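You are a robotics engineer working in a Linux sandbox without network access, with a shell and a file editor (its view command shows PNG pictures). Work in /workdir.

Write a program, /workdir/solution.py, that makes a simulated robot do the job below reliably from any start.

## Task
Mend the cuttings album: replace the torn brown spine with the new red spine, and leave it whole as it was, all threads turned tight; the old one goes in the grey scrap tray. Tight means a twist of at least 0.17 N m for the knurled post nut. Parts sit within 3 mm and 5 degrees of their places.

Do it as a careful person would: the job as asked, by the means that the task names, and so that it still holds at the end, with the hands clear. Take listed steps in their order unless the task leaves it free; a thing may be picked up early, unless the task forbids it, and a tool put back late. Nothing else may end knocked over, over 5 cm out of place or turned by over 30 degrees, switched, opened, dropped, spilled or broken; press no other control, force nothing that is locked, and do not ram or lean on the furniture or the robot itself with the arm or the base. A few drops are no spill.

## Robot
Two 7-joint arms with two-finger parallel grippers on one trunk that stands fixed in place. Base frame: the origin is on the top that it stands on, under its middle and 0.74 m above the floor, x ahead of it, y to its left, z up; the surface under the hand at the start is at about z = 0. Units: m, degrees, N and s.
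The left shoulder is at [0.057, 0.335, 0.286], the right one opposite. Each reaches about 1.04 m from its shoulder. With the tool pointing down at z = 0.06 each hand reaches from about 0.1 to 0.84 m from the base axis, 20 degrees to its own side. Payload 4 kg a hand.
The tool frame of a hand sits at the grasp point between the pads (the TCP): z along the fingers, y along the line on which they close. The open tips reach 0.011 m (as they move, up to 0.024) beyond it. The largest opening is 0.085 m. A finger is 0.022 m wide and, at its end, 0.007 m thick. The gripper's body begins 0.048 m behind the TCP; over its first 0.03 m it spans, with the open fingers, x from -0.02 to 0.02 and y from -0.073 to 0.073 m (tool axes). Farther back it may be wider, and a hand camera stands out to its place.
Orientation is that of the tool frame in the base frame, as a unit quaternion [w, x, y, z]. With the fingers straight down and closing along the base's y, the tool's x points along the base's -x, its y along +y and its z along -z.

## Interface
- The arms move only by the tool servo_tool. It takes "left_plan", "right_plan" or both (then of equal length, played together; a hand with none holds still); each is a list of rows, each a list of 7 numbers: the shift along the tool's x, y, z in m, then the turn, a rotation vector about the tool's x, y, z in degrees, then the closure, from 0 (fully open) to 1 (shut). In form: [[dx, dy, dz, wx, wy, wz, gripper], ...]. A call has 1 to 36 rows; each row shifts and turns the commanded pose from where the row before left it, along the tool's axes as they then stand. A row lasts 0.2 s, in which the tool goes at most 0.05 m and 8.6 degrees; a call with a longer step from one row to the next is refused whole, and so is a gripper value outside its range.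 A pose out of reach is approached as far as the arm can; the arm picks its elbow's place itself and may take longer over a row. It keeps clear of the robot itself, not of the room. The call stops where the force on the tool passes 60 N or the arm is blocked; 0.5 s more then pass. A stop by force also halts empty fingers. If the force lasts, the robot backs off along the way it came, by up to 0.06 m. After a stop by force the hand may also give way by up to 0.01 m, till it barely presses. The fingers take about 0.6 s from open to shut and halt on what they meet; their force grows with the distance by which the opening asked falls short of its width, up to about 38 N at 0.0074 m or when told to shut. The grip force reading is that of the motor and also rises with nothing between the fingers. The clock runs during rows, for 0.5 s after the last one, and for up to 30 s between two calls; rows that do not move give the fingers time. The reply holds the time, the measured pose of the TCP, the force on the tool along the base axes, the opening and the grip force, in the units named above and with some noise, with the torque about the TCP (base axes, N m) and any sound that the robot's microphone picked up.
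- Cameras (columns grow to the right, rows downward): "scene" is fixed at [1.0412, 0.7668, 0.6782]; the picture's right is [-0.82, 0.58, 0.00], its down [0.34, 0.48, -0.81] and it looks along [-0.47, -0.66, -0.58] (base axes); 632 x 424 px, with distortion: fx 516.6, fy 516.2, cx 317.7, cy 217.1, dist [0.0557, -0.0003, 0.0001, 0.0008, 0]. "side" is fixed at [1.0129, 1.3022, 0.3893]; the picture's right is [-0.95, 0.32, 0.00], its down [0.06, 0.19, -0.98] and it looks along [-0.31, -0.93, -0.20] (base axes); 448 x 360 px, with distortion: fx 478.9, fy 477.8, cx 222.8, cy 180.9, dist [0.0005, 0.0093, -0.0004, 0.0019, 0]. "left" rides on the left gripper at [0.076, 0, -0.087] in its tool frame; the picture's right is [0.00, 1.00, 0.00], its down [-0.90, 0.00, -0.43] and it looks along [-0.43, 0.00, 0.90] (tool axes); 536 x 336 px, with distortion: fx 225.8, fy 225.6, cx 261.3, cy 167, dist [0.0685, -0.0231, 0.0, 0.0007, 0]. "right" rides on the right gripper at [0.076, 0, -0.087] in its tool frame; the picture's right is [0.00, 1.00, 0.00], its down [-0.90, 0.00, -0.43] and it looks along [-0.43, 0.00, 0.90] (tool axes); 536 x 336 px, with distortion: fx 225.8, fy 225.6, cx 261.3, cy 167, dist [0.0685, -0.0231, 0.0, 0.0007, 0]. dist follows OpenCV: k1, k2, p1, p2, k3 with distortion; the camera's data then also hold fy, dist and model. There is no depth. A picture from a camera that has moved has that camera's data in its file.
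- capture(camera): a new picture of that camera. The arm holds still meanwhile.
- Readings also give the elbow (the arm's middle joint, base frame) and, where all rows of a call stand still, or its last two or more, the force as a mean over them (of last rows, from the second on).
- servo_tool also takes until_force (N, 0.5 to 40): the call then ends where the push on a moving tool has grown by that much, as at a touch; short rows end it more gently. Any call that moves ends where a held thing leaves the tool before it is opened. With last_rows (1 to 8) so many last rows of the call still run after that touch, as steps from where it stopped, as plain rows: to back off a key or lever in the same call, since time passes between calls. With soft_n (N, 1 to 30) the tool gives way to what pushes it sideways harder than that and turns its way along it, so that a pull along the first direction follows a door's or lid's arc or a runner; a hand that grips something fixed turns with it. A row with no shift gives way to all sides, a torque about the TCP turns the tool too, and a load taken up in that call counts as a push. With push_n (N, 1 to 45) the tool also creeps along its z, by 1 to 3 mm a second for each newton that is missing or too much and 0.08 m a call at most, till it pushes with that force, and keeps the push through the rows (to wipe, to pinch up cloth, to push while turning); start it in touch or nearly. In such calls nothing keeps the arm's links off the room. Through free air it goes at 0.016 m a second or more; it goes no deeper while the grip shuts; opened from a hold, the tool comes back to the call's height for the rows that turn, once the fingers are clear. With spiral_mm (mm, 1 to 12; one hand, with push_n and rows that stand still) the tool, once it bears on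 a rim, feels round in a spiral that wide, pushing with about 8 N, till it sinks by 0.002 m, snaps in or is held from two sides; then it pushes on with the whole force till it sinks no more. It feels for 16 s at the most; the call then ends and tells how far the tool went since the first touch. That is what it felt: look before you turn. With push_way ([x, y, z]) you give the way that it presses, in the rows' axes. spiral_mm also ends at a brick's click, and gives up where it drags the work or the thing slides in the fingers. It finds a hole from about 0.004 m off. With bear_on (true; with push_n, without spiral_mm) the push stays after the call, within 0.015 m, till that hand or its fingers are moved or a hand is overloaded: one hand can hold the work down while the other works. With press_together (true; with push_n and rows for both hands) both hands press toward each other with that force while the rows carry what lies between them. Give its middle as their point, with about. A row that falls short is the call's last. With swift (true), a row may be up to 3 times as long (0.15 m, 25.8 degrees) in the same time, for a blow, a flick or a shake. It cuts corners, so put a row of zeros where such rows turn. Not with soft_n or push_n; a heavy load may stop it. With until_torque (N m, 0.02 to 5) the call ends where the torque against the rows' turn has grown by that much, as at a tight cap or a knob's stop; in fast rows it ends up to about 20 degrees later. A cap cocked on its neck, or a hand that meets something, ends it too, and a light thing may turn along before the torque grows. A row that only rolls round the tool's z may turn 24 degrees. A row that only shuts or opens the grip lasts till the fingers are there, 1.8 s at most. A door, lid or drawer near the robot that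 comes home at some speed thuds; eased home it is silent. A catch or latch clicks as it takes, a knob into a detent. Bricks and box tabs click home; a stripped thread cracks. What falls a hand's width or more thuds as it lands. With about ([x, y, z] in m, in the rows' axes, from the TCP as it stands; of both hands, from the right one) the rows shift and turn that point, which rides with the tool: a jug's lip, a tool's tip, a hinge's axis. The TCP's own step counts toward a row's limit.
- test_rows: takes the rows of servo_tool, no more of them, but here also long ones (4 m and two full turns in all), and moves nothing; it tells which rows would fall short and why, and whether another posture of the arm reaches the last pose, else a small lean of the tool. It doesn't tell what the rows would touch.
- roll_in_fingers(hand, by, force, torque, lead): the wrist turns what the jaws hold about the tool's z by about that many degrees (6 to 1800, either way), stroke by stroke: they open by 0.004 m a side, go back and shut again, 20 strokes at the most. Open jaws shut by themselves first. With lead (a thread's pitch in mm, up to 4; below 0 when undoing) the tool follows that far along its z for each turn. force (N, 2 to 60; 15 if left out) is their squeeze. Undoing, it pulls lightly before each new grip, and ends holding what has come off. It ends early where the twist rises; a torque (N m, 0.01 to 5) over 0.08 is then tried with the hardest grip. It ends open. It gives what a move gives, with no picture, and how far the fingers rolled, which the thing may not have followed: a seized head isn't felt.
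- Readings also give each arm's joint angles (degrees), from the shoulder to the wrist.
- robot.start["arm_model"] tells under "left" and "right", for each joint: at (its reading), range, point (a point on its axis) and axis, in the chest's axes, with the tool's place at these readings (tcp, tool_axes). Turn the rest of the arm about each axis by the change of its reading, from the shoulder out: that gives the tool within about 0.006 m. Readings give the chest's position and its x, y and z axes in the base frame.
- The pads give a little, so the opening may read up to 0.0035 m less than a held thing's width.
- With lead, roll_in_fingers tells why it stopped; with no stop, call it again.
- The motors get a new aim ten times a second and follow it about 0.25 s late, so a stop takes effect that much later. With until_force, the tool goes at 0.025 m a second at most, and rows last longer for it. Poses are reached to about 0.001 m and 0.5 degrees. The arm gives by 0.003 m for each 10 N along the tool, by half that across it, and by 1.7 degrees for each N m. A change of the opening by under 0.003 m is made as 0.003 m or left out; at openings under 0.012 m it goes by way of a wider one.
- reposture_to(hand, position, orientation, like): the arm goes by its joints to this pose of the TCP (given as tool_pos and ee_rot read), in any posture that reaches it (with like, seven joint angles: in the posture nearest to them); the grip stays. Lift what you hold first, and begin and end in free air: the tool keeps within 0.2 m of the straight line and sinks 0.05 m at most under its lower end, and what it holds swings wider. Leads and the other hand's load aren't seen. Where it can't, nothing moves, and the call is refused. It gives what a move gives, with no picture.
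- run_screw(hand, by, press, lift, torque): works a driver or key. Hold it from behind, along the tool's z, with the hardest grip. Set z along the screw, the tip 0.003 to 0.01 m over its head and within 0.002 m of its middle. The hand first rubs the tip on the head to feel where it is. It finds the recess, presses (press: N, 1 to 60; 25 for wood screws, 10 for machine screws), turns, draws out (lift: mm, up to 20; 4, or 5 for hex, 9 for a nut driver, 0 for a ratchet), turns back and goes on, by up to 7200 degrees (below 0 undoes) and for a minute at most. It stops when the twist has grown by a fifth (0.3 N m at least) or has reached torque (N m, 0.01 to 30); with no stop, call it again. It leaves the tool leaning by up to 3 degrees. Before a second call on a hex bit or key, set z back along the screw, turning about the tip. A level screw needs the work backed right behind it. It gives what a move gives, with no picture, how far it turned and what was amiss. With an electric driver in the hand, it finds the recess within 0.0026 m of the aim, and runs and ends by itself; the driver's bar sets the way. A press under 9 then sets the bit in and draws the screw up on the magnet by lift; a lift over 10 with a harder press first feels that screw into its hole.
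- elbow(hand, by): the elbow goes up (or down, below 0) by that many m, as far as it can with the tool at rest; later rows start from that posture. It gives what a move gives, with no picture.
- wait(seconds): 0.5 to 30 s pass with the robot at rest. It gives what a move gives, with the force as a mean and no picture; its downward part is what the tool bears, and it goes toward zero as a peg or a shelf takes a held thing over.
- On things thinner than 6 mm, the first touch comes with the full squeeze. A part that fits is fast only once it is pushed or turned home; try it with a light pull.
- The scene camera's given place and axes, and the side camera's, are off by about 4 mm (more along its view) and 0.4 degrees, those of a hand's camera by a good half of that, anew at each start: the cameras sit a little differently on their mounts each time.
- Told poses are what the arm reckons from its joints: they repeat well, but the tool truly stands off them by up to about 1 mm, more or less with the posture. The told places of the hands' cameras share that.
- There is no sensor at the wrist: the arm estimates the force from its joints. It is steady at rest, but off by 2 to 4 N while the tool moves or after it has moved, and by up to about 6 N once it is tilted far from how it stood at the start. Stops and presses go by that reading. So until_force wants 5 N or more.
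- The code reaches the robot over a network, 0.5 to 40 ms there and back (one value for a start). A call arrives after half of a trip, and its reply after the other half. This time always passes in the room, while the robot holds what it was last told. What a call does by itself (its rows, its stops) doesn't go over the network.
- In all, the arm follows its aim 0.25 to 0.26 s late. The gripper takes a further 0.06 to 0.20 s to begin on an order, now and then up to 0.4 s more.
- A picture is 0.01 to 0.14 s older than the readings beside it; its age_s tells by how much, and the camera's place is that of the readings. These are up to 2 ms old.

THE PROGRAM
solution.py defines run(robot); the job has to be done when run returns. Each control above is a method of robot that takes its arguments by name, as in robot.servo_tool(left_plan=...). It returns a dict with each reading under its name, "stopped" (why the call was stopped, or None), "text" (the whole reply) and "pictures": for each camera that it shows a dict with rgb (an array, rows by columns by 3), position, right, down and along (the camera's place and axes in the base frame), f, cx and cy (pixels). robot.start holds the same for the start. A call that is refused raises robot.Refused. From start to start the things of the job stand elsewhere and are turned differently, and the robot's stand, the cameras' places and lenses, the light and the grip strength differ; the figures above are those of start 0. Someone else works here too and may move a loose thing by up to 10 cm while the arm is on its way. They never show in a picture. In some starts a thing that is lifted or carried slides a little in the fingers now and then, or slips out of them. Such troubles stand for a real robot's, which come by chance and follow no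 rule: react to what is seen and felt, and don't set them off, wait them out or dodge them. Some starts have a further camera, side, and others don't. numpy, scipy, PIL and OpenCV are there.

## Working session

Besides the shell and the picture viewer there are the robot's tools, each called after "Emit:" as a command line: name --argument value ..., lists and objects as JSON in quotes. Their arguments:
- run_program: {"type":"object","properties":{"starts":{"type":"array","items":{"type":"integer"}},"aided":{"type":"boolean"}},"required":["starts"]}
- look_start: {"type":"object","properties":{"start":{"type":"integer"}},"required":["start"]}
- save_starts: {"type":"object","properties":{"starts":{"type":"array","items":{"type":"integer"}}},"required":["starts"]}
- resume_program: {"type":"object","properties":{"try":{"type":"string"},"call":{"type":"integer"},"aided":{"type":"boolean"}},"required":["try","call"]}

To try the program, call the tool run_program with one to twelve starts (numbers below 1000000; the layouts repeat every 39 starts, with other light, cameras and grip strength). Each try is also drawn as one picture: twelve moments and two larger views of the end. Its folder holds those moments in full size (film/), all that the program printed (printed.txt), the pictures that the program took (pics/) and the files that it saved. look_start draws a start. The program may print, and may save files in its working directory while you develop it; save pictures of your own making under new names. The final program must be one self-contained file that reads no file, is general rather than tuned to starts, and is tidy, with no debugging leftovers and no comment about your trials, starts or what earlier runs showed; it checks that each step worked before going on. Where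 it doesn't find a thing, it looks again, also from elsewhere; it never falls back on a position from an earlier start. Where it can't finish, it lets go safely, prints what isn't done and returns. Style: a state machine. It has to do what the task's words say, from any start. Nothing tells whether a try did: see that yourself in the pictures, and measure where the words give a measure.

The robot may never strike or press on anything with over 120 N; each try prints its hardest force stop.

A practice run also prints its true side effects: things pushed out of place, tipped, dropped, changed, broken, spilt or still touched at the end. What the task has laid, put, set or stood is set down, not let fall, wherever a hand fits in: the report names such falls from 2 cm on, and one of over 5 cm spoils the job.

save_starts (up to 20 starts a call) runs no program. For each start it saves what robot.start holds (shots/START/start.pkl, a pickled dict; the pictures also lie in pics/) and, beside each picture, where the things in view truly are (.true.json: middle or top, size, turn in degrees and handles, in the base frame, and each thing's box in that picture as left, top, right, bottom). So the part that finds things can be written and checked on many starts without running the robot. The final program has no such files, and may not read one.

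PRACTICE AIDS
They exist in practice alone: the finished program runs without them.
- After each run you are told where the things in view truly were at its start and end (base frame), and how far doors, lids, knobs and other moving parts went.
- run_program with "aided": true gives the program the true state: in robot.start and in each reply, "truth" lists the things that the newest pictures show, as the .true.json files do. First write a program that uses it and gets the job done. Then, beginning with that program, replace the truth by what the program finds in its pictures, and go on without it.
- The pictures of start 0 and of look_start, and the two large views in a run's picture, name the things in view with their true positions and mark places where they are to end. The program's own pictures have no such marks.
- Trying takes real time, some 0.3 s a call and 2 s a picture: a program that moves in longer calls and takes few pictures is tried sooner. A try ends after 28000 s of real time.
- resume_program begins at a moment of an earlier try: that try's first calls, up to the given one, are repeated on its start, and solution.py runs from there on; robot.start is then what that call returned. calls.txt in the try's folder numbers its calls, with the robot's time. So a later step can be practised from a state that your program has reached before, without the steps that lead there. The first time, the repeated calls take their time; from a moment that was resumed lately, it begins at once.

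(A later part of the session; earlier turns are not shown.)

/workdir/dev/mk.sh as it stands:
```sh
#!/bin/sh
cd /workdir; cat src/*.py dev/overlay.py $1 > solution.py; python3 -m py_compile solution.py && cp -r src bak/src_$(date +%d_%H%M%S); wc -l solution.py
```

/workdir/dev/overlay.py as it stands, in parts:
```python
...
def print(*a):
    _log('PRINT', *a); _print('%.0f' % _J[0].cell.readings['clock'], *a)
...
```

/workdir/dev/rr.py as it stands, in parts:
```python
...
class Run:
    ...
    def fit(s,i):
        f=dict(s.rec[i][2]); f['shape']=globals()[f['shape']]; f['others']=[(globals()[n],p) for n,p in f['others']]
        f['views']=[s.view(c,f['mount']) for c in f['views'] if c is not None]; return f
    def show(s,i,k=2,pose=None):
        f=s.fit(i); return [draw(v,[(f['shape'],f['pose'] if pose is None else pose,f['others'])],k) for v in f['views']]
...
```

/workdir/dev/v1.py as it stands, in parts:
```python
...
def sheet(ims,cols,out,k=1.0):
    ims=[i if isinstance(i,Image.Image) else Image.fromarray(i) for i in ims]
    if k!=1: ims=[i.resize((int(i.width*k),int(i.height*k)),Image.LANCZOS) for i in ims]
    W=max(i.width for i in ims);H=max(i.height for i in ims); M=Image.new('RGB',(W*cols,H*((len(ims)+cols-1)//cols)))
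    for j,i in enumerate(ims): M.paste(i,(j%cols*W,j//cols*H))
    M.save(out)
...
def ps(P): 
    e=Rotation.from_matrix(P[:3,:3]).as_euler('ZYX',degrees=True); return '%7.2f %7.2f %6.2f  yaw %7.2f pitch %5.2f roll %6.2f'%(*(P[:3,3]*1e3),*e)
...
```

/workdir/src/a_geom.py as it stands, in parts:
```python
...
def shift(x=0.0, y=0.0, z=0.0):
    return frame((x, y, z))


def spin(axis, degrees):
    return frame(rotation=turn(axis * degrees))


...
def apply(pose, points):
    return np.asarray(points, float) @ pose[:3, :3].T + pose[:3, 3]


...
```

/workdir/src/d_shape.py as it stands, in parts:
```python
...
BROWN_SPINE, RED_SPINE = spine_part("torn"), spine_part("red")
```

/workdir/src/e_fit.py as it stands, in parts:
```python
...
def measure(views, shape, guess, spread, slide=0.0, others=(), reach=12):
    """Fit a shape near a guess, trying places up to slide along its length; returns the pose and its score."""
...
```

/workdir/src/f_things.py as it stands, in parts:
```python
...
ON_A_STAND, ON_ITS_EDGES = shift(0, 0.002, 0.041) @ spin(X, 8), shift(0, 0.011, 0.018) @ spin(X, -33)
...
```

View /workdir/runs/046_start2020/film.png

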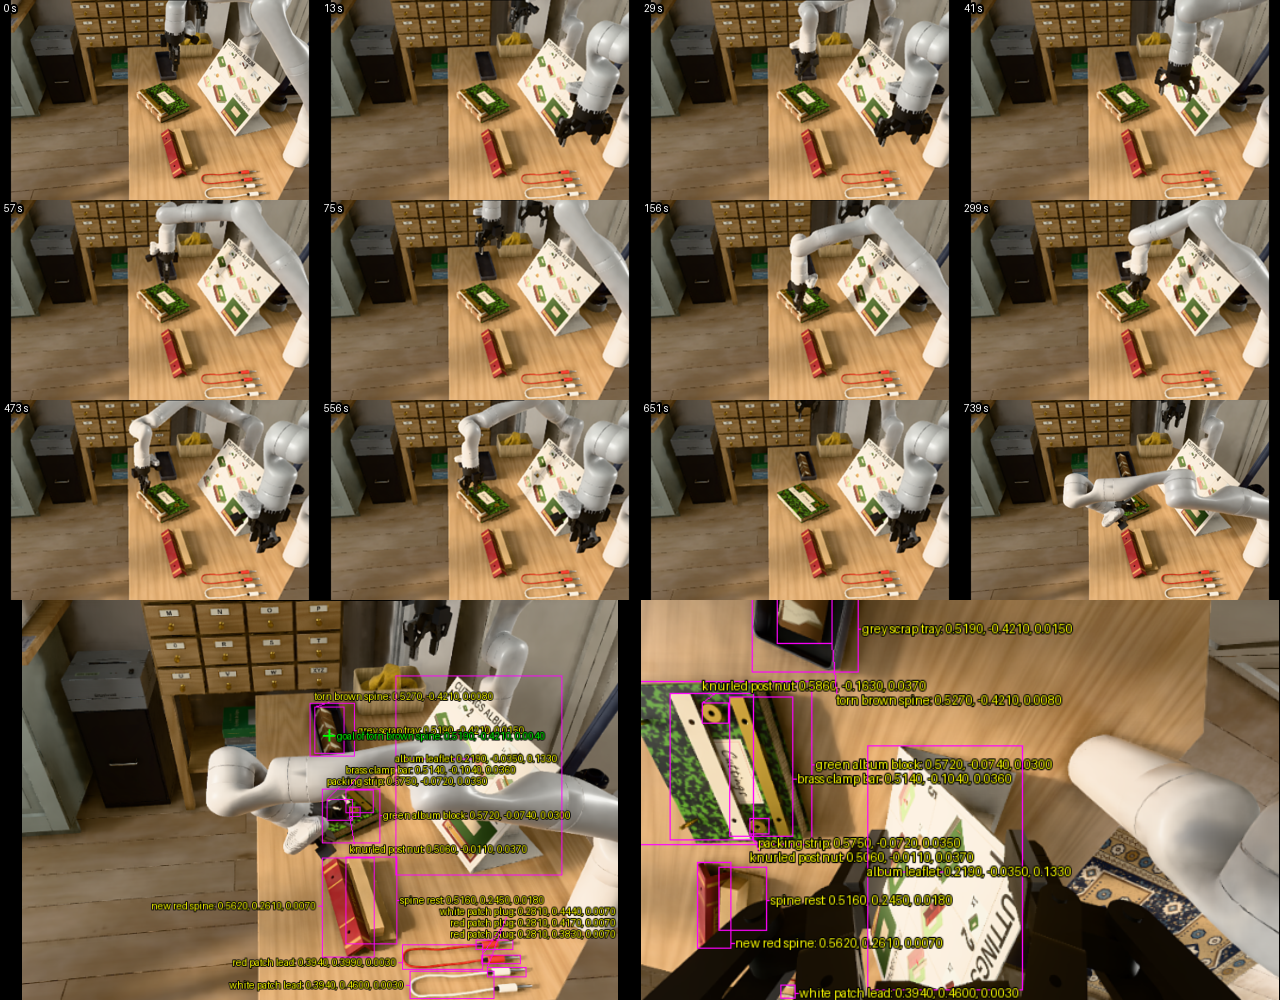

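View /workdir/runs/046_start2023/film.png

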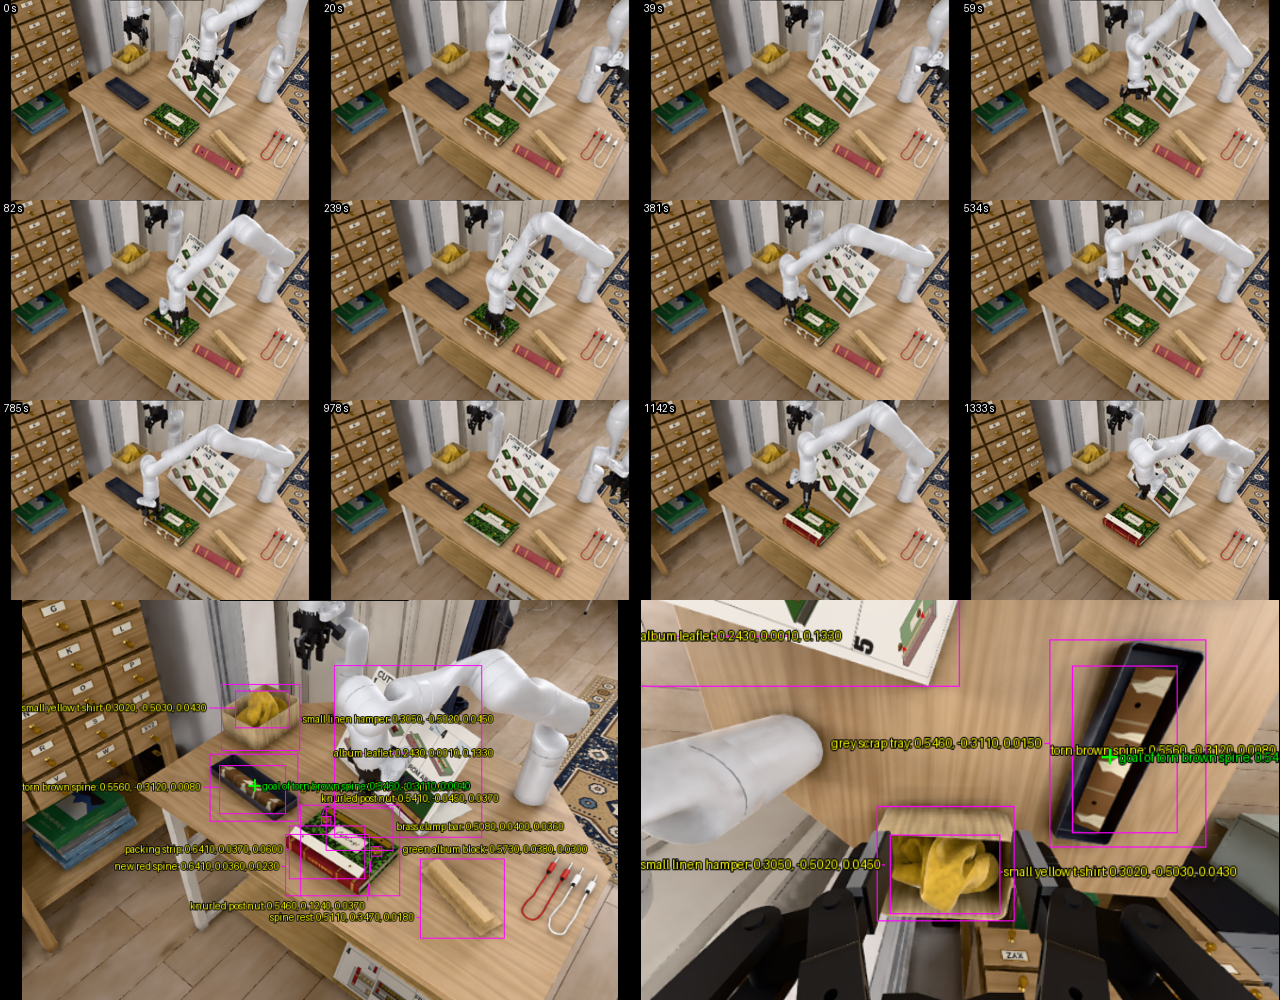

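```bash
cd /workdir && sh dev/mk.sh && wc -l solution.py && cat dev/rr.py | head -60
```

```text
1670 solution.py
1670 solution.py
"""helpers to replay the recorded views and fits of a run"""
exec(open('/workdir/dev/v1.py').read())
import json,re
class Run:
    def __init__(s,name):
        s.dir=glob.glob(f'/workdir/runs/{name}*')[0]; s.rec=pickle.load(open(s.dir+'/rec.pkl','rb'))
        s.v={c:d for k,c,d in s.rec if k=='view'}
        s.files={}; s.wood={side:wood_tone(np.array(Image.open(min(glob.glob(f'{s.dir}/pics/*_{side}.png'),key=lambda f:int(os.path.basename(f).split('_')[0]))).convert('RGB'),np.float32)) for side in('left','right')}
        for side in('left','right'):
            fs=sorted(glob.glob(f'{s.dir}/pics/*_{side}.png'),key=lambda f:int(os.path.basename(f).split('_')[0]))[1:]
            cs=[c for c,d in s.v.items() if d['side']==side]
            s.files.update(zip(cs,fs))
    def view(s,c,mount=None):
        d=s.v[c]; T=d['told']
        p=dict(rgb=np.array(Image.open(s.files[c]).convert('RGB')),right=T[:3,0],down=T[:3,1],along=T[:3,2],position=T[:3,3],f=d['focal'][0],fy=d['focal'][1],cx=d['centre'][0]+.5,cy=d['centre'][1]+.5,dist=d['dist'])
        v=View(p,d['mount'] if mount is None else mount,s.wood[d['side']]); v.tool=d['tool']; v.opening=d['opening']; v.n=c
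        return v.hide(d['tool'],finger_hulls(d['opening']))
    def fit(s,i):
        f=dict(s.rec[i][2]); f['shape']=globals()[f['shape']]; f['others']=[(globals()[n],p) for n,p in f['others']]
        f['views']=[s.view(c,f['mount']) for c in f['views'] if c is not None]; return f
    def show(s,i,k=2,pose=None):
        f=s.fit(i); return [draw(v,[(f['shape'],f['pose'] if pose is None else pose,f['others'])],k) for v in f['views']]
    def redo(s,i,**kw):
        f=s.fit(i); f.update(kw); return measure(f['views'],f['shape'],f['guess'],f['spread'],f['slide']*(f['shape'] is not NUT),f['others'],f['reach'])
```

Emit:
run_program --starts '[2020,2023]' --aided false

```text
start 2020: the program ran to its end; ended at 988 s after 443 calls; force stops 0; side effects: none; picture: runs/047_start2020/film.png
truly, at the start (base frame, m): green album block middle [0.571, -0.074, 0.03], turned 117.0 degrees; new red spine middle [0.562, 0.261, 0.007], turned -84.0 degrees; packing strip middle [0.63, -0.044, 0.043], turned 117.0 degrees; brass clamp bar middle [0.63, -0.044, 0.05], turned 117.0 degrees; knurled post nut middle [0.665, -0.111, 0.059], turned 117.0 degrees; knurled post nut middle [0.596, 0.023, 0.059], turned 117.0 degrees; torn brown spine middle [0.632, -0.043, 0.023], turned 117.0 degrees; grey scrap tray top [0.519, -0.421, 0.004], turned 92.0 degrees; spine rest middle [0.516, 0.245, 0.018], turned 95.0 degrees; album leaflet middle [0.219, -0.035, 0.133], turned 102.0 degrees; grey scrap tray middle [0.519, -0.421, 0.015], turned 92.0 degrees; small yellow t-shirt middle [0.302, -0.603, 0.043], its own corners (two of the hem, then the upper outer ends) [[0.364, -0.615, 0.007], [0.285, -0.628, 0.007], [0.278, -0.535, 0.026], [0.357, -0.66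, 0.006]], the middle of its top edge [0.211, -0.549, 0.006], 15% lying open
truly, at the end (base frame, m): green album block middle [0.572, -0.075, 0.03], turned 117.0 degrees; new red spine middle [0.567, 0.262, 0.007], turned -84.0 degrees; packing strip middle [0.575, -0.073, 0.035], turned 117.0 degrees; brass clamp bar middle [0.515, -0.104, 0.036], turned 117.0 degrees; knurled post nut middle [0.585, -0.164, 0.037], turned 102.0 degrees; knurled post nut middle [0.506, -0.013, 0.037], turned 123.0 degrees; torn brown spine middle [0.53, -0.42, 0.008], turned 93.0 degrees; grey scrap tray top [0.519, -0.421, 0.004], turned 92.0 degrees; spine rest middle [0.516, 0.245, 0.018], turned 95.0 degrees; red patch lead middle [0.394, 0.399, 0.003]; album leaflet middle [0.219, -0.035, 0.133], turned 102.0 degrees; white patch lead middle [0.394, 0.46, 0.003]; red patch plug middle [0.281, 0.383, 0.007], turned 90.0 degrees; grey scrap tray middle [0.519, -0.421, 0.015], turned 92.0 degrees; red patch plug middle [0.281, 0.417, 0.007], turned 90.0 degrees; small yellow t-shirt middle [0.302, -0.603, 0.043], its own corners (two of the hem, then the upper outer ends) [[0.364, -0.615, 0.007], [0.285, -0.628, 0.007], [0.278, -0.535, 0.026], [0.357, -0.66, 0.006]], the middle of its top edge [0.211, -0.549, 0.006], 15% lying open
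635 Trouble while putting the brown spine in the tray: the brown spine slipped out of the fingers.
845 Trouble while fitting the red spine: the red spine slipped out of the fingers.
976 Trouble while fitting the red spine: the left arm did not get through: it fell short.
978 Trouble while clearing the hand after trouble: the left arm did not get through: it fell short.
979 Trouble while clearing the hand after trouble: the left arm did not get through: it fell short.
981 Trouble while clearing the hand after trouble: the left arm did not get through: it fell short.
982 Trouble while clearing the hand after trouble: the left arm did not get through: it fell short.
984 Trouble while clearing the hand after trouble: the left arm did not get through: it fell short.
985 Trouble while clearing the hand after trouble: the left arm did not get through: it fell short.
987 Trouble while clearing the hand after trouble: the left arm did not get through: it fell short.
987 Not done: fitting the red spine; putting the packing strip back; putting the clamp bar back; turning the post nuts tight; checking the finished album.
988 Trouble while leaving the rest undone: the left arm did not get through: it fell short.

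start 2023: the program ran to its end; ended at 1321 s after 587 calls; force stops 0; side effects: none; picture: runs/047_start2023/film.png
truly, at the start (base frame, m): green album block middle [0.572, 0.038, 0.03], turned 88.0 degrees; new red spine middle [0.611, 0.335, 0.007], turned -88.0 degrees; packing strip middle [0.638, 0.036, 0.043], turned 88.0 degrees; brass clamp bar middle [0.638, 0.036, 0.05], turned 88.0 degrees; knurled post nut middle [0.635, -0.039, 0.059], turned 88.0 degrees; knurled post nut middle [0.641, 0.111, 0.059], turned 88.0 degrees; torn brown spine middle [0.64, 0.036, 0.023], turned 88.0 degrees; grey scrap tray top [0.546, -0.311, 0.004], turned 85.0 degrees; album leaflet middle [0.243, 0.001, 0.133], turned 71.0 degrees; spine rest middle [0.511, 0.347, 0.018], turned 68.0 degrees; grey scrap tray middle [0.546, -0.311, 0.015], turned 85.0 degrees; small yellow t-shirt middle [0.302, -0.503, 0.043], its own corners (two of the hem, then the upper outer ends) [[0.365, -0.515, 0.007], [0.286, -0.527, 0.007], [0.279, -0.435, 0.026], [0.357, -0.56, 0.006]], the middle of its top edge [0.211, -0.449, 0.006], 15% lying open; small linen hamper middle [0.305, -0.502, 0.045], turned 90.0 degrees
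truly, at the end (base frame, m): green album block middle [0.573, 0.039, 0.03], turned 88.0 degrees; new red spine middle [0.641, 0.036, 0.023], turned 88.0 degrees; packing strip middle [0.638, 0.036, 0.043], turned 88.0 degrees; brass clamp bar middle [0.639, 0.037, 0.05], turned 88.0 degrees; knurled post nut middle [0.636, -0.039, 0.059], turned -49.0 degrees; knurled post nut middle [0.641, 0.111, 0.059], turned -32.0 degrees; torn brown spine middle [0.554, -0.312, 0.008], turned 85.0 degrees; grey scrap tray top [0.546, -0.311, 0.004], turned 85.0 degrees; red patch lead middle [0.394, 0.5, 0.003]; red patch plug middle [0.281, 0.483, 0.007], turned 90.0 degrees; red patch plug middle [0.281, 0.517, 0.007], turned 90.0 degrees; white patch plug middle [0.281, 0.544, 0.007], turned 90.0 degrees; white patch lead middle [0.394, 0.56, 0.003]; white patch plug middle [0.281, 0.578, 0.007], turned 90.0 degrees; small yellow t-shirt middle [0.302, -0.503, 0.043], its own corners (two of the hem, then the upper outer ends) [[0.365, -0.515, 0.007], [0.286, -0.527, 0.007], [0.279, -0.435, 0.026], [0.357, -0.56, 0.006]], the middle of its top edge [0.211, -0.449, 0.006], 15% lying open; small linen hamper middle [0.305, -0.502, 0.045], turned 90.0 degrees
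1321 The album is mended.
```

```bash
cd /workdir && grep -av "   fit" runs/047_start2020/log.txt | awk '$1>660' | cut -c1-200 | head -90
```

```text
 663.0 #256   identify brown spine True seat 630.2 -44.5 40.0 y117.4 p0.0 r0.0 cpu31
 663.0 #256 SCRAP_OLD
 699.2 #266   identify scrap tray True loose 519.1 -421.9 0.0 y92.2 p0.0 r0.0 cpu31
 699.2 #266   plan brown spine right (0, 0, 0)
 711.7 #277   around brown spine -0.0 0.1 0.0 y-0.1 p0.3 r0.2
 718.3 #281   held brown spine True 0.4 1.5 -17.3 y0.1 p-0.3 r7.1 w43.7
 721.6 #284   held brown spine True 0.5 1.5 -17.1 y0.2 p-0.2 r4.8 w43.7
 729.6 #288   lowered True 0.4 -1.5 -2.6 y0.1 p-0.2 r-0.4
 729.6 #288   release brown spine tray
 731.8 #291 FIT_SPINE
 748.7 #302   identify red spine True loose 574.0 261.0 39.9 y95.8 p0.0 r46.3 cpu32
 748.7 #302   plan red spine right (180, 45, 0)
 802.2 #334   identify red spine True loose 573.9 261.0 40.2 y96.1 p0.2 r46.6 cpu43
 802.2 #334   plan red spine right (180, 45, 0)
 844.0 #352    servo r  stopped in row 26 (right hand): the force on the tool changed by as mu z59.9 w19.6 F [2.4, 0.8, -1.4] J3,7 64 160
 844.0 #352   around red spine -0.8 7.4 1.4 y-0.3 p0.0 r0.1
 844.9 #353 PRINT Trouble while fitting the red spine: the red spine slipped out of the fingers.
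 844.9 #353 RECOVER
 844.9 #353   release red spine lost
 869.8 #373   identify album True loose 630.1 -44.8 0.0 y117.5 p0.0 r0.0 cpu43
 887.7 #385   identify red spine True loose 579.5 261.8 39.2 y95.8 p0.2 r51.9 cpu44
 887.7 #385 FIT_SPINE
 887.7 #385   plan red spine right (180, 45, 0)
 937.6 #414   identify red spine True loose 576.4 262.1 41.1 y95.8 p0.4 r42.2 cpu63
 937.6 #414   plan red spine left (180, -18, 0.06)
 975.9 #427 PRINT Trouble while fitting the red spine: the left arm did not get through: it fell short.
 975.9 #427 RECOVER
 977.9 #429 PRINT Trouble while clearing the hand after trouble: the left arm did not get through: it fell short.
 977.9 #429 RECOVER
 979.3 #431 PRINT Trouble while clearing the hand after trouble: the left arm did not get through: it fell short.
 979.3 #431 RECOVER
 980.8 #433 PRINT Trouble while clearing the hand after trouble: the left arm did not get through: it fell short.
 980.8 #433 RECOVER
 982.2 #435 PRINT Trouble while clearing the hand after trouble: the left arm did not get through: it fell short.
 982.2 #435 RECOVER
 983.8 #437 PRINT Trouble while clearing the hand after trouble: the left arm did not get through: it fell short.
 983.8 #437 RECOVER
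 985.3 #439 PRINT Trouble while clearing the hand after trouble: the left arm did not get through: it fell short.
 985.3 #439 RECOVER
 986.7 #441 PRINT Trouble while clearing the hand after trouble: the left arm did not get through: it fell short.
 986.7 #441 GIVE_UP
 986.7 #441 PRINT Not done: fitting the red spine; putting the packing strip back; putting the clamp bar back; turning the post nuts tight; checking the finished album.
 988.2 #443 PRINT Trouble while leaving the rest undone: the left arm did not get through: it fell short.
 988.2 #443 END
```

```bash
cd /workdir && tail -32 runs/047_start2020/moves.txt | cut -c1-420
```

```text
410 934.2 servo l n4 | 585.5 255.6 201.3 y123.5 p-0.2 r0.3 | e 0.1 -0.1 -1.1 y-0.1 p-0.3 r-0.4 | J [ -3  37 -19  77  12  69  39] el [0.31 0.35 0.62] F [-1.0, 0.1, -0.5] w36.7 ["left joints allow a turn about the tool's z of: [170.0, -260.0]"]
411 935.5 servo l n4 | 582.4 252.1 199.6 y95.8 p0.3 r-0.4 | e -0.1 0.0 0.6 y-0.1 p0.3 r0.4 | J [ -6  37 -26  78  17  68  63] el [0.31 0.36 0.62] F [-1.0, -2.1, 1.6] w36.7 ["left joints allow a turn about the tool's z of: [140.0, -290.0]"]
412 936.7 elbow l n0 | 582.5 252.1 199.6 y96.0 p0.3 r-0.4 | e  | J [ -1  36 -16  78  10  67  68] el [0.3  0.34 0.63] F [-0.6, -2.5, 0.0] w36.7 ['left hand out of reach, approached as far as the arm can: row 1']
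413 937.6 servo l n2 | 581.5 252.2 139.4 y95.5 p-0.0 r0.2 | e -0.2 0.9 0.6 y0.2 p-0.0 r-0.2 | J [  0  40 -15  83  11  59  67] el [0.33 0.34 0.61] F [-0.4, -0.4, 0.9] w36.7 ["left joints allow a turn about the tool's z of: [140.0, -290.0]"]
415 958.0 servo l n3 | 582.0 251.9 231.0 y95.5 p0.1 r0.1 | e 0.3 -0.5 -1.0 y0.0 p0.1 r0.1 | J [ -1  34 -16  75  10  72  69] el [0.3  0.34 0.64] F [-0.1, 0.1, -0.4] w36.7 ["left joints allow a turn about the tool's z of: [140.0, -290.0]"]
416 958.8 servo l n1 | 581.9 252.0 229.7 y95.5 p-0.5 r-0.0 | e 0.2 -0.4 0.3 y-0.0 p-0.5 r0.0 | J [  0  34 -16  75  10  72  68] el [0.3  0.34 0.63] F [0.6, -0.3, -0.1] w36.7 ["left joints allow a turn about the tool's z of: [140.0, -290.0]"]
417 960.5 servo l n6 | 581.2 242.3 229.4 y140.1 p-0.4 r0.3 | e 0.1 0.1 0.4 y-0.1 p-0.0 r-0.3 | J [ 6 34 -6 74  3 72 28] el [0.29 0.31 0.64] F [0.6, -0.8, 1.5] w36.7 ["left joints allow a turn about the tool's z of: [180.0, -250.0]"]
418 962.2 servo l n6 | 580.3 234.8 229.7 y177.1 p-0.2 r-0.1 | e -0.3 -0.3 0.1 y-0.1 p0.0 r0.1 | J [12 33  3 75 -2 72 -6] el [0.29 0.29 0.64] F [-1.0, 1.2, 1.7] w36.7 ["left joints allow a turn about the tool's z of: [220.0, -210.0]"]
419 963.7 servo l n5 | 580.0 225.8 230.2 y-146.2 p-0.1 r0.1 | e -0.4 0.6 -0.3 y0.2 p0.0 r-0.1 | J [ 18  33  11  75  -7  72 -40] el [0.28 0.26 0.64] F [-2.1, -0.6, 0.5] w36.7 ["left joints allow a turn about the tool's z of: [260.0, -170.0]"]
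420 965.4 servo l n6 | 579.2 219.5 229.1 y-109.0 p-0.1 r0.2 | e 0.8 -0.5 0.8 y0.1 p-0.0 r-0.2 | J [ 23  34  20  75 -12  73 -74] el [0.28 0.24 0.63] F [-0.2, -0.6, 0.5] w36.7 ["left joints allow a turn about the tool's z of: [300.0, -130.0]"]
421 967.1 servo l n6 | 578.5 209.9 230.2 y-71.8 p0.1 r-0.1 | e -0.6 -0.6 -0.2 y-0.1 p0.1 r0.1 | J [  29   35   29   75  -17   74 -108] el [0.28 0.22 0.63] F [-0.5, -0.8, -0.3] w36.7 ["left joints allow a turn about the tool's z of: [330.0, -90.0]"]
422 971.0 servo l n7 | 578.0 211.5 231.7 y-71.9 p-13.1 r-38.9 | e 0.6 -1.7 -1.0 y-0.3 p0.4 r-4.8 | J [  -9   67  -47   30   10  118 -124] el [0.44 0.4  0.45] F [1.8, -1.1, 0.6] w36.7 ['left hand out of reach, approached as far as the arm can: row 7 (row 7: joint 6 at its end (1 is at the shoulder); short by 0.002 m and 5.0 degrees)', "left joints allow a turn about the tool's z of: [300.0, -60.0]"]
423 972.3 elbow l n0 | 578.0 211.6 231.9 y-71.8 p-13.4 r-38.9 | e  | J [  -7   65  -33   30    0  117 -120] el [0.44 0.38 0.47] F [1.9, -1.1, 0.8] w36.7 ['left hand out of reach, approached as far as the arm can: row 1']
424 973.6 servo l n4 | 595.0 210.5 103.0 y-71.9 p-13.8 r-43.9 | e -0.1 0.1 0.1 y0.2 p-0.1 r0.2 | J [  -4   80  -30   20    0  118 -114] el [0.47 0.37 0.36] F [1.8, -0.2, 0.1] w36.7 ["left joints allow a turn about the tool's z of: [290.0, -60.0]"]
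426 974.8 servo l n1 | 595.1 210.2 102.3 y-71.9 p-13.7 r-43.8 | e -0.1 0.5 0.5 y-0.1 p0.1 r-0.1 | J [  -4   80  -30   20    0  117 -114] el [0.47 0.37 0.36] F [1.8, -0.1, -0.7] w55.6 ["left joints allow a turn about the tool's z of: [290.0, -60.0]"]
427 975.9 servo l n7 | 599.3 210.2 96.2 y-72.0 p-13.9 r-43.3 | e 0.3 -25.8 3.4 y0.3 p-0.1 r-0.4 | J [  -4   81  -30   18    0  118 -113] el [0.47 0.36 0.35] F [1.0, 0.9, -0.3] w55.6 ['left hand out of reach, approached as far as the arm can: row 3 (row 3: joint 6 at its end (1 is at the shoulder); short by 0.007 m and 0.0 degrees)', "left joints allow a turn about the tool's z of: [290.0, -60.0]"]
428 977.1 servo l n3 | 596.7 211.5 120.0 y-71.5 p-14.0 r-43.2 | e 1.3 -0.2 -0.3 y-0.3 p-0.4 r-0.1 | J [  -4   79  -30   21    0  118 -115] el [0.47 0.37 0.37] F [0.4, 0.4, 1.9] w55.6 ["left joints allow a turn about the tool's z of: [290.0, -60.0]"]
429 977.9 servo l n3 | 594.3 210.7 134.4 y-71.6 p-14.1 r-42.9 | e 18.4 72.9 60.4 y0.1 p0.0 r-0.3 | J [  -6   77  -36   23    4  117 -117] el [0.47 0.38 0.38] F [3.2, -0.1, 1.1] w55.6 ['left hand out of reach, approached as far as the arm can: row 1 (row 1: joint 6 at its end (1 is at the shoulder); short by 0.022 m and 0.0 degrees)', "left joints allow a turn about the tool's z of: [290.0, -60.0]"]
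430 978.6 servo l n1 | 594.4 210.6 134.9 y-71.6 p-14.2 r-42.9 | e -0.2 -0.3 -0.4 y0.1 p-0.1 r0.0 | J [  -6   77  -36   23    4  117 -117] el [0.47 0.38 0.38] F [2.9, 0.0, 1.1] w55.6 ["left joints allow a turn about the tool's z of: [290.0, -60.0]"]
431 979.3 servo l n3 | 590.3 210.9 156.5 y-71.6 p-14.1 r-42.6 | e 16.0 54.1 47.6 y-0.1 p0.1 r-0.4 | J [  -6   75  -36   24    3  118 -118] el [0.46 0.38 0.4 ] F [1.9, -1.5, 0.8] w55.6 ['left hand out of reach, approached as far as the arm can: row 1 (row 1: joint 6 at its end (1 is at the shoulder); short by 0.01 m and 0.0 degrees)', "left joints allow a turn about the tool's z of: [300.0, -60.0]"]
432 980.0 servo l n1 | 590.6 211.0 157.3 y-71.6 p-14.2 r-42.5 | e -0.2 -0.3 -0.8 y0.0 p-0.1 r-0.1 | J [  -6   75  -36   25    3  118 -118] el [0.46 0.38 0.4 ] F [2.1, -1.3, 1.9] w55.6 ["left joints allow a turn about the tool's z of: [300.0, -60.0]"]
433 980.8 servo l n2 | 589.2 211.1 172.5 y-71.2 p-14.4 r-42.0 | e 12.6 41.5 38.1 y-0.1 p-0.4 r-0.6 | J [  -7   73  -40   26    6  117 -119] el [0.46 0.39 0.41] F [1.9, 0.5, 2.3] w55.6 ['left hand out of reach, approached as far as the arm can: row 1 (row 1: joint 6 at its end (1 is at the shoulder); short by 0.021 m and 1.0 degrees)', "left joints allow a turn about the tool's z of: [300.0, -60.0]"]
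434 981.5 servo l n1 | 589.2 211.0 172.4 y-71.3 p-14.4 r-42.2 | e -0.1 0.1 0.1 y0.0 p0.0 r0.2 | J [  -7   73  -40   26    6  118 -119] el [0.46 0.39 0.41] F [1.8, 0.5, 2.3] w55.6 ["left joints allow a turn about the tool's z of: [300.0, -60.0]"]
435 982.2 servo l n2 | 587.4 211.1 182.6 y-71.2 p-14.5 r-41.8 | e 11.5 31.8 33.3 y0.0 p-0.1 r-0.4 | J [  -7   72  -36   27    2  117 -119] el [0.45 0.38 0.42] F [2.6, 0.1, 0.3] w55.6 ['left hand out of reach, approached as far as the arm can: row 1 (row 1: joint 6 at its end (1 is at the shoulder); short by 0.018 m and 0.0 degrees)', "left joints allow a turn about the tool's z of: [300.0, -60.0]"]
436 983.0 servo l n1 | 587.5 211.5 182.9 y-71.2 p-14.5 r-41.8 | e 0.3 -0.1 -0.4 y0.0 p0.0 r0.0 | J [  -7   72  -37   27    2  117 -119] el [0.45 0.38 0.42] F [2.6, 0.0, 0.6] w55.6 ["left joints allow a turn about the tool's z of: [300.0, -60.0]"]
437 983.8 servo l n2 | 587.5 211.4 192.5 y-70.8 p-14.6 r-41.4 | e 9.3 24.2 27.1 y-0.2 p-0.4 r-0.4 | J [  -8   71  -41   27    5  117 -121] el [0.45 0.39 0.42] F [1.3, -0.3, 2.1] w55.6 ['left hand out of reach, approached as far as the arm can: row 1 (row 1: joint 6 at its end (1 is at the shoulder); short by 0.014 m and 1.0 degrees)', "left joints allow a turn about the tool's z of: [300.0, -60.0]"]
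438 984.6 servo l n1 | 587.6 211.5 192.8 y-70.8 p-14.7 r-41.3 | e -0.0 -0.1 -0.3 y0.0 p-0.0 r-0.1 | J [  -8   71  -41   27    5  117 -121] el [0.45 0.39 0.43] F [1.4, -0.3, 1.8] w55.6 ["left joints allow a turn about the tool's z of: [300.0, -60.0]"]
439 985.3 servo l n1 | 586.7 211.7 199.9 y-70.8 p-14.7 r-41.3 | e 8.1 18.5 22.3 y0.0 p0.0 r0.0 | J [  -8   71  -41   27    5  118 -121] el [0.45 0.39 0.43] F [0.3, -0.3, 1.1] w55.6 ['left hand out of reach, approached as far as the arm can: row 1 (row 1: joint 6 at its end (1 is at the shoulder); short by 0.03 m and 0.0 degrees)', "left joints allow a turn about the tool's z of: [300.0, -60.0]"]
440 986.0 servo l n1 | 586.8 211.7 199.8 y-70.8 p-14.7 r-41.3 | e -0.0 0.1 0.0 y0.0 p0.0 r0.0 | J [  -8   71  -41   27    5  118 -121] el [0.45 0.39 0.43] F [0.3, -0.3, 1.1] w55.6 ["left joints allow a turn about the tool's z of: [300.0, -60.0]"]
441 986.7 servo l n1 | 586.6 212.6 207.7 y-70.5 p-14.9 r-40.8 | e 6.5 14.2 16.0 y-0.1 p-0.4 r-0.6 | J [  -8   70  -41   28    5  118 -122] el [0.45 0.39 0.44] F [2.2, 0.1, 1.0] w55.6 ['left hand out of reach, approached as far as the arm can: row 1 (row 1: joint 6 at its end (1 is at the shoulder); short by 0.023 m and 0.0 degrees)', "left joints allow a turn about the tool's z of: [300.0, -60.0]"]
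442 987.4 servo l n1 | 586.6 212.5 207.6 y-70.5 p-14.9 r-40.9 | e -0.1 0.1 0.1 y-0.0 p0.0 r0.1 | J [  -8   70  -41   28    5  118 -122] el [0.45 0.39 0.44] F [2.2, 0.1, 1.0] w55.6 ["left joints allow a turn about the tool's z of: [300.0, -60.0]"]
443 988.2 servo l n4 | 583.6 212.6 223.6 y-70.5 p-15.1 r-40.5 | e 20.2 85.0 64.9 y0.2 p-0.2 r-0.4 | J [  -9   68  -41   28    4  118 -122] el [0.44 0.4  0.45] F [2.6, -0.6, 3.7] w55.6 ['left hand out of reach, approached as far as the arm can: row 1 (row 1: joint 6 at its end (1 is at the shoulder); short by 0.015 m and 1.0 degrees)', "left joints allow a turn about the tool's z of: [300.0, -60.0]"]
```

```bash
cd /workdir && grep -a "#302 " runs/047_start2020/log.txt | cut -c1-160; cat dev/v1.py; python - <<'E'
exec(open('/workdir/dev/rr.py').read())
R=Run('047_start2020')
idx=[i for i,(k,c,d) in enumerate(R.rec) if k=='fit' and c==302]
for i in idx:
    d=R.rec[i][2]; P=d['pose']; e=Rotation.from_matrix(P[:3,:3]).as_euler('ZYX',degrees=True); G=d['guess']; g=Rotation.from_matrix(G[:3,:3]).as_euler('ZYX',degrees=True)
    print(i,'%.2f'%d['score'],np.round(P[:3,3]*1e3,1),np.round(e,1),'| guess',np.round(G[:3,3]*1e3,1),np.round(g,1),'low %.1f'%(apply(P,RED_SPINE.points)[:,2].min()*1e3))
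E
```

```text
 748.7 #302    fit236 red unknown 0.94 d -1.5 -7.3 -20.6 y-0.2 p0.0 r38.3
 748.7 #302   identify red spine True loose 574.0 261.0 39.9 y95.8 p0.0 r46.3 cpu32
 748.7 #302   plan red spine right (180, 45, 0)
exec(open('/workdir/dev/lib.py').read())
def tool_of(p):
    r=p['read']; s=p['cam']; w,x,y,z=r[s+'_ee_rot']; return frame(r[s+'_tool_pos'],Rotation.from_quat([x,y,z,w]).as_matrix()),r[s+'_grip_width']
def view(p,mount=np.eye(4)):
    v=View(p,mount)
    if p.get('cam') in('left','right'): T,w=tool_of(p); v.hide(T,finger_hulls(w))
    return v
COL=dict(cover=(0,90,0),green=(0,255,0),pale=(255,255,255),grey=(0,0,255),brass=(255,220,0),brown=(150,70,20),red=(255,0,0))
def classes(v):
    im=np.zeros_like(v.rgb)+50
    for k,c in COL.items(): m=v.materials[k][...,None]; im=im*(1-m)+m*np.array(c)
    return im.astype(np.uint8)
def outline(v):
    im=v.rgb.astype(np.uint8).copy(); e=cv2.morphologyEx(v.hidden,cv2.MORPH_GRADIENT,np.ones((2,2)))>0; im[e]=(0,255,255); return im
def sheet(ims,cols,out,k=1.0):
    ims=[i if isinstance(i,Image.Image) else Image.fromarray(i) for i in ims]
    if k!=1: ims=[i.resize((int(i.width*k),int(i.height*k)),Image.LANCZOS) for i in ims]
    W=max(i.width for i in ims);H=max(i.height for i in ims); M=Image.new('RGB',(W*cols,H*((len(ims)+cols-1)//cols)))
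    for j,i in enumerate(ims): M.paste(i,(j%cols*W,j//cols*H))
    M.save(out)
def draw(v,items,k=2,reach=3):
    im=Image.fromarray(v.rgb.astype(np.uint8)).resize((v.size[0]*k,v.size[1]*k),Image.LANCZOS); d=ImageDraw.Draw(im)
    for shape,pose,others in items:
        t=Trace(v,shape,pose,reach,others)
        if not len(t.points): continue
        m,w=t.nearest()
        for p,mm,ww in zip(t.pixels,m,w):
            u=(p+0.5)*k-0.5; c='cyan' if abs(mm)<0.8 and ww>0.15 else 'magenta'
            d.ellipse([u[0]-1,u[1]-1,u[0]+1,u[1]+1],fill=c)
    return im
def ps(P): 
    e=Rotation.from_matrix(P[:3,:3]).as_euler('ZYX',degrees=True); return '%7.2f %7.2f %6.2f  yaw %7.2f pitch %5.2f roll %6.2f'%(*(P[:3,3]*1e3),*e)
def oth(A): return [(BROWN_SPINE,A@shift(z=.04)),(STRIP,A@shift(z=.046)),(BAR,A@shift(z=.054)),(NUT,A@shift(.075,0,.064)),(NUT,A@shift(-.075,0,.064))]
def mount_of(L,s,cam,tags=('cal','album')):
    V=[view(p) for p in L if p['cam']==cam and p['tag'] in tags]; A0=true_album(truth(s))
    A=fit_edges(V,ALBUM,A0,[.01,.01,0,0,0,3],[12,8,4,3,2,2],oth(A0),[.003,.003,.004,.3,.3,.3]); return V[0].mount,A
236 0.94 [574.  261.   19.5] [95.8  0.  46.3] | guess [569.5 262.   41. ] [96. -0.  8.] low -21.4
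```

```bash
cd /workdir && python - <<'E'
exec(open('/workdir/dev/rr.py').read())
R=Run('047_start2020')
f=R.fit(236)
G=shift(.562,.261,0)@spin(Z,-84)@ON_ITS_EDGES
P,s=measure(f['views'],RED_SPINE,G,f['spread'],f['slide'],f['others'],f['reach']); print(ps(P),s,apply(P,RED_SPINE.points)[:,2].min())
a=R.show(236,k=3); b=R.show(236,k=3,pose=P)
crop=lambda i:i.crop((300,100,1300,900))
sheet([crop(i) for i in a+b],2,'tmp/w1.png',.8)
E
```

```text
 574.90  261.00  18.23  yaw  -84.17 pitch -0.03 roll -40.03 0.8207660429125362 -0.0008298966911251954
```

View /workdir/tmp/w1.png

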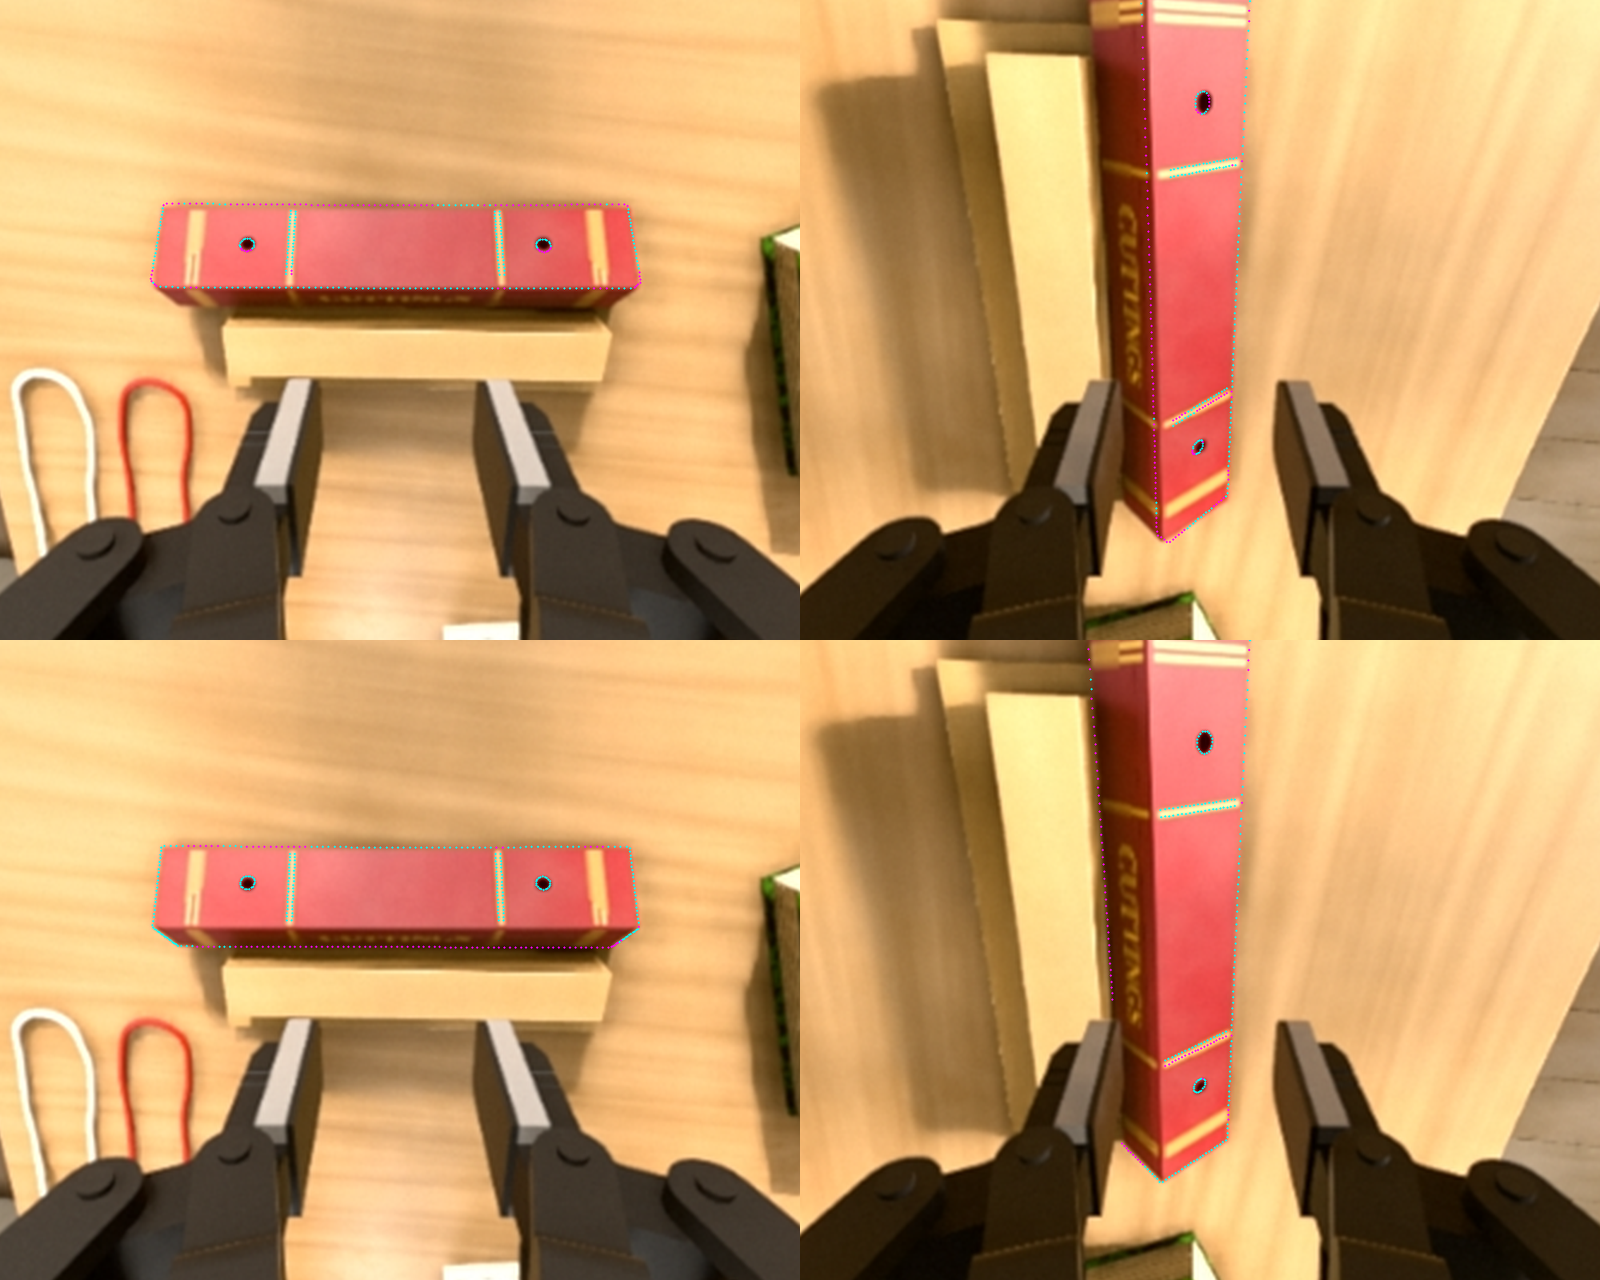

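```bash
cd /workdir && python - <<'E'
exec(open('/workdir/dev/rr.py').read())
rows=[]
for d in sorted(glob.glob('runs/04[0-7]_*/rec.pkl')+glob.glob('runs/03*/rec.pkl')):
    rec=pickle.load(open(d,'rb'))
    for i,(k,c,f) in enumerate(rec):
        if k=='fit' and f['score']>.6 and f['shape'] not in('ALBUM','TRAY'):
            low=apply(f['pose'],globals()[f['shape']].points)[:,2].min()*1e3
            if low<-2.5:
                e=Rotation.from_matrix(f['pose'][:3,:3]).as_euler('ZYX',degrees=True)
                rows.append((low,d.split('/')[1],c,i,f['shape'],len(f['views']),round(f['score'],2),np.round(e).tolist()))
print(len(rows)); print(np.histogram([r[0] for r in rows],[-60,-25,-20,-15,-12,-10,-8,-6,-5,-4,-3,-2]))
for r in sorted(rows,key=lambda r:-r[6])[:45]: print('%.1f'%r[0],*r[1:])
E
```

```text
67
(array([ 4, 21,  7,  2,  0,  0,  1,  4,  7, 11, 10]), array([-60, -25, -20, -15, -12, -10,  -8,  -6,  -5,  -4,  -3,  -2]))
-4.0 034_start199 486 236 STRIP 2 1.0 [76.0, 0.0, 7.0]
-4.0 034_start199 486 238 STRIP 2 1.0 [76.0, 0.0, 7.0]
-2.8 041_start234 561 340 RED_SPINE 2 1.0 [117.0, 1.0, -178.0]
-2.6 041_start234 464 227 RED_SPINE 1 0.99 [108.0, -1.0, 19.0]
-2.7 043_start248 287 107 BROWN_SPINE 1 0.96 [82.0, -1.0, 13.0]
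-3.7 043_start249 470 338 RED_SPINE 1 0.96 [36.0, 3.0, -60.0]
-2.6 043_start254 367 144 RED_SPINE 2 0.96 [73.0, 10.0, -19.0]
-21.4 047_start2020 302 236 RED_SPINE 2 0.94 [96.0, 0.0, 46.0]
-21.4 047_start2020 334 285 RED_SPINE 2 0.93 [96.0, 0.0, 47.0]
-18.5 047_start2020 385 297 RED_SPINE 2 0.92 [96.0, 0.0, 52.0]
-3.4 041_start237 455 163 RED_SPINE 2 0.91 [-74.0, 0.0, -22.0]
-22.3 047_start2020 334 245 RED_SPINE 2 0.89 [96.0, 1.0, 43.0]
-2.7 043_start249 521 464 RED_SPINE 2 0.85 [26.0, 3.0, -63.0]
-2.7 043_start249 521 467 RED_SPINE 2 0.85 [26.0, 3.0, -63.0]
-2.7 043_start249 521 504 RED_SPINE 2 0.85 [26.0, 3.0, -63.0]
-2.7 043_start249 521 507 RED_SPINE 2 0.85 [26.0, 3.0, -63.0]
-2.7 043_start249 521 512 RED_SPINE 2 0.85 [26.0, 3.0, -63.0]
-6.0 041_start237 464 165 RED_SPINE 1 0.84 [-75.0, 1.0, -18.0]
-21.0 047_start2020 414 306 RED_SPINE 2 0.82 [96.0, 0.0, 42.0]
-21.0 047_start2020 414 346 RED_SPINE 2 0.82 [96.0, 0.0, 42.0]
-4.2 043_start243 480 188 RED_SPINE 2 0.79 [101.0, -0.0, -114.0]
-23.4 043_start245 353 143 RED_SPINE 2 0.78 [108.0, -0.0, 34.0]
-17.0 043_start245 353 147 RED_SPINE 2 0.76 [108.0, -1.0, -87.0]
-20.1 037_start226 263 97 RED_SPINE 2 0.75 [96.0, -0.0, 38.0]
-6.0 043_start243 658 321 RED_SPINE 2 0.75 [-124.0, -0.0, 87.0]
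-22.1 043_start245 353 187 RED_SPINE 2 0.75 [108.0, 4.0, -87.0]
-5.5 043_start249 303 121 BROWN_SPINE 2 0.75 [-90.0, 0.0, 88.0]
-4.6 043_start249 303 122 BROWN_SPINE 2 0.75 [-90.0, 0.0, -90.0]
-18.1 041_start237 455 158 RED_SPINE 2 0.74 [106.0, -0.0, 26.0]
-23.6 041_start240 338 126 RED_SPINE 2 0.73 [-86.0, -0.0, -5.0]
-23.6 041_start240 338 171 RED_SPINE 2 0.73 [-86.0, -0.0, -5.0]
-3.8 043_start243 658 320 RED_SPINE 2 0.73 [-124.0, 0.0, 174.0]
-4.4 043_start250 510 186 RED_SPINE 2 0.72 [82.0, -0.0, -89.0]
-20.2 030_start209 304 103 RED_SPINE 2 0.71 [83.0, 0.0, 39.0]
-22.3 030_start212 275 87 RED_SPINE 2 0.71 [108.0, -0.0, 32.0]
-5.7 041_start238 441 164 RED_SPINE 2 0.71 [75.0, -1.0, -87.0]
-2.7 043_start249 527 544 RED_SPINE 1 0.71 [26.0, 3.0, -63.0]
-3.4 043_start249 527 547 RED_SPINE 1 0.71 [26.0, 4.0, -63.0]
-20.3 037_start229 361 232 RED_SPINE 2 0.7 [92.0, -0.0, 39.0]
-21.2 037_start229 407 245 RED_SPINE 2 0.7 [93.0, -0.0, 38.0]
-24.2 043_start245 353 189 RED_SPINE 2 0.7 [106.0, -0.0, 26.0]
-3.9 043_start249 527 545 RED_SPINE 1 0.7 [27.0, 4.0, -63.0]
-22.0 043_start251 310 108 RED_SPINE 2 0.7 [108.0, 0.0, 32.0]
-20.1 037_start228 263 101 RED_SPINE 2 0.69 [90.0, 0.0, 38.0]
-21.4 041_start234 502 244 RED_SPINE 2 0.69 [-69.0, -0.0, -9.0]
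```

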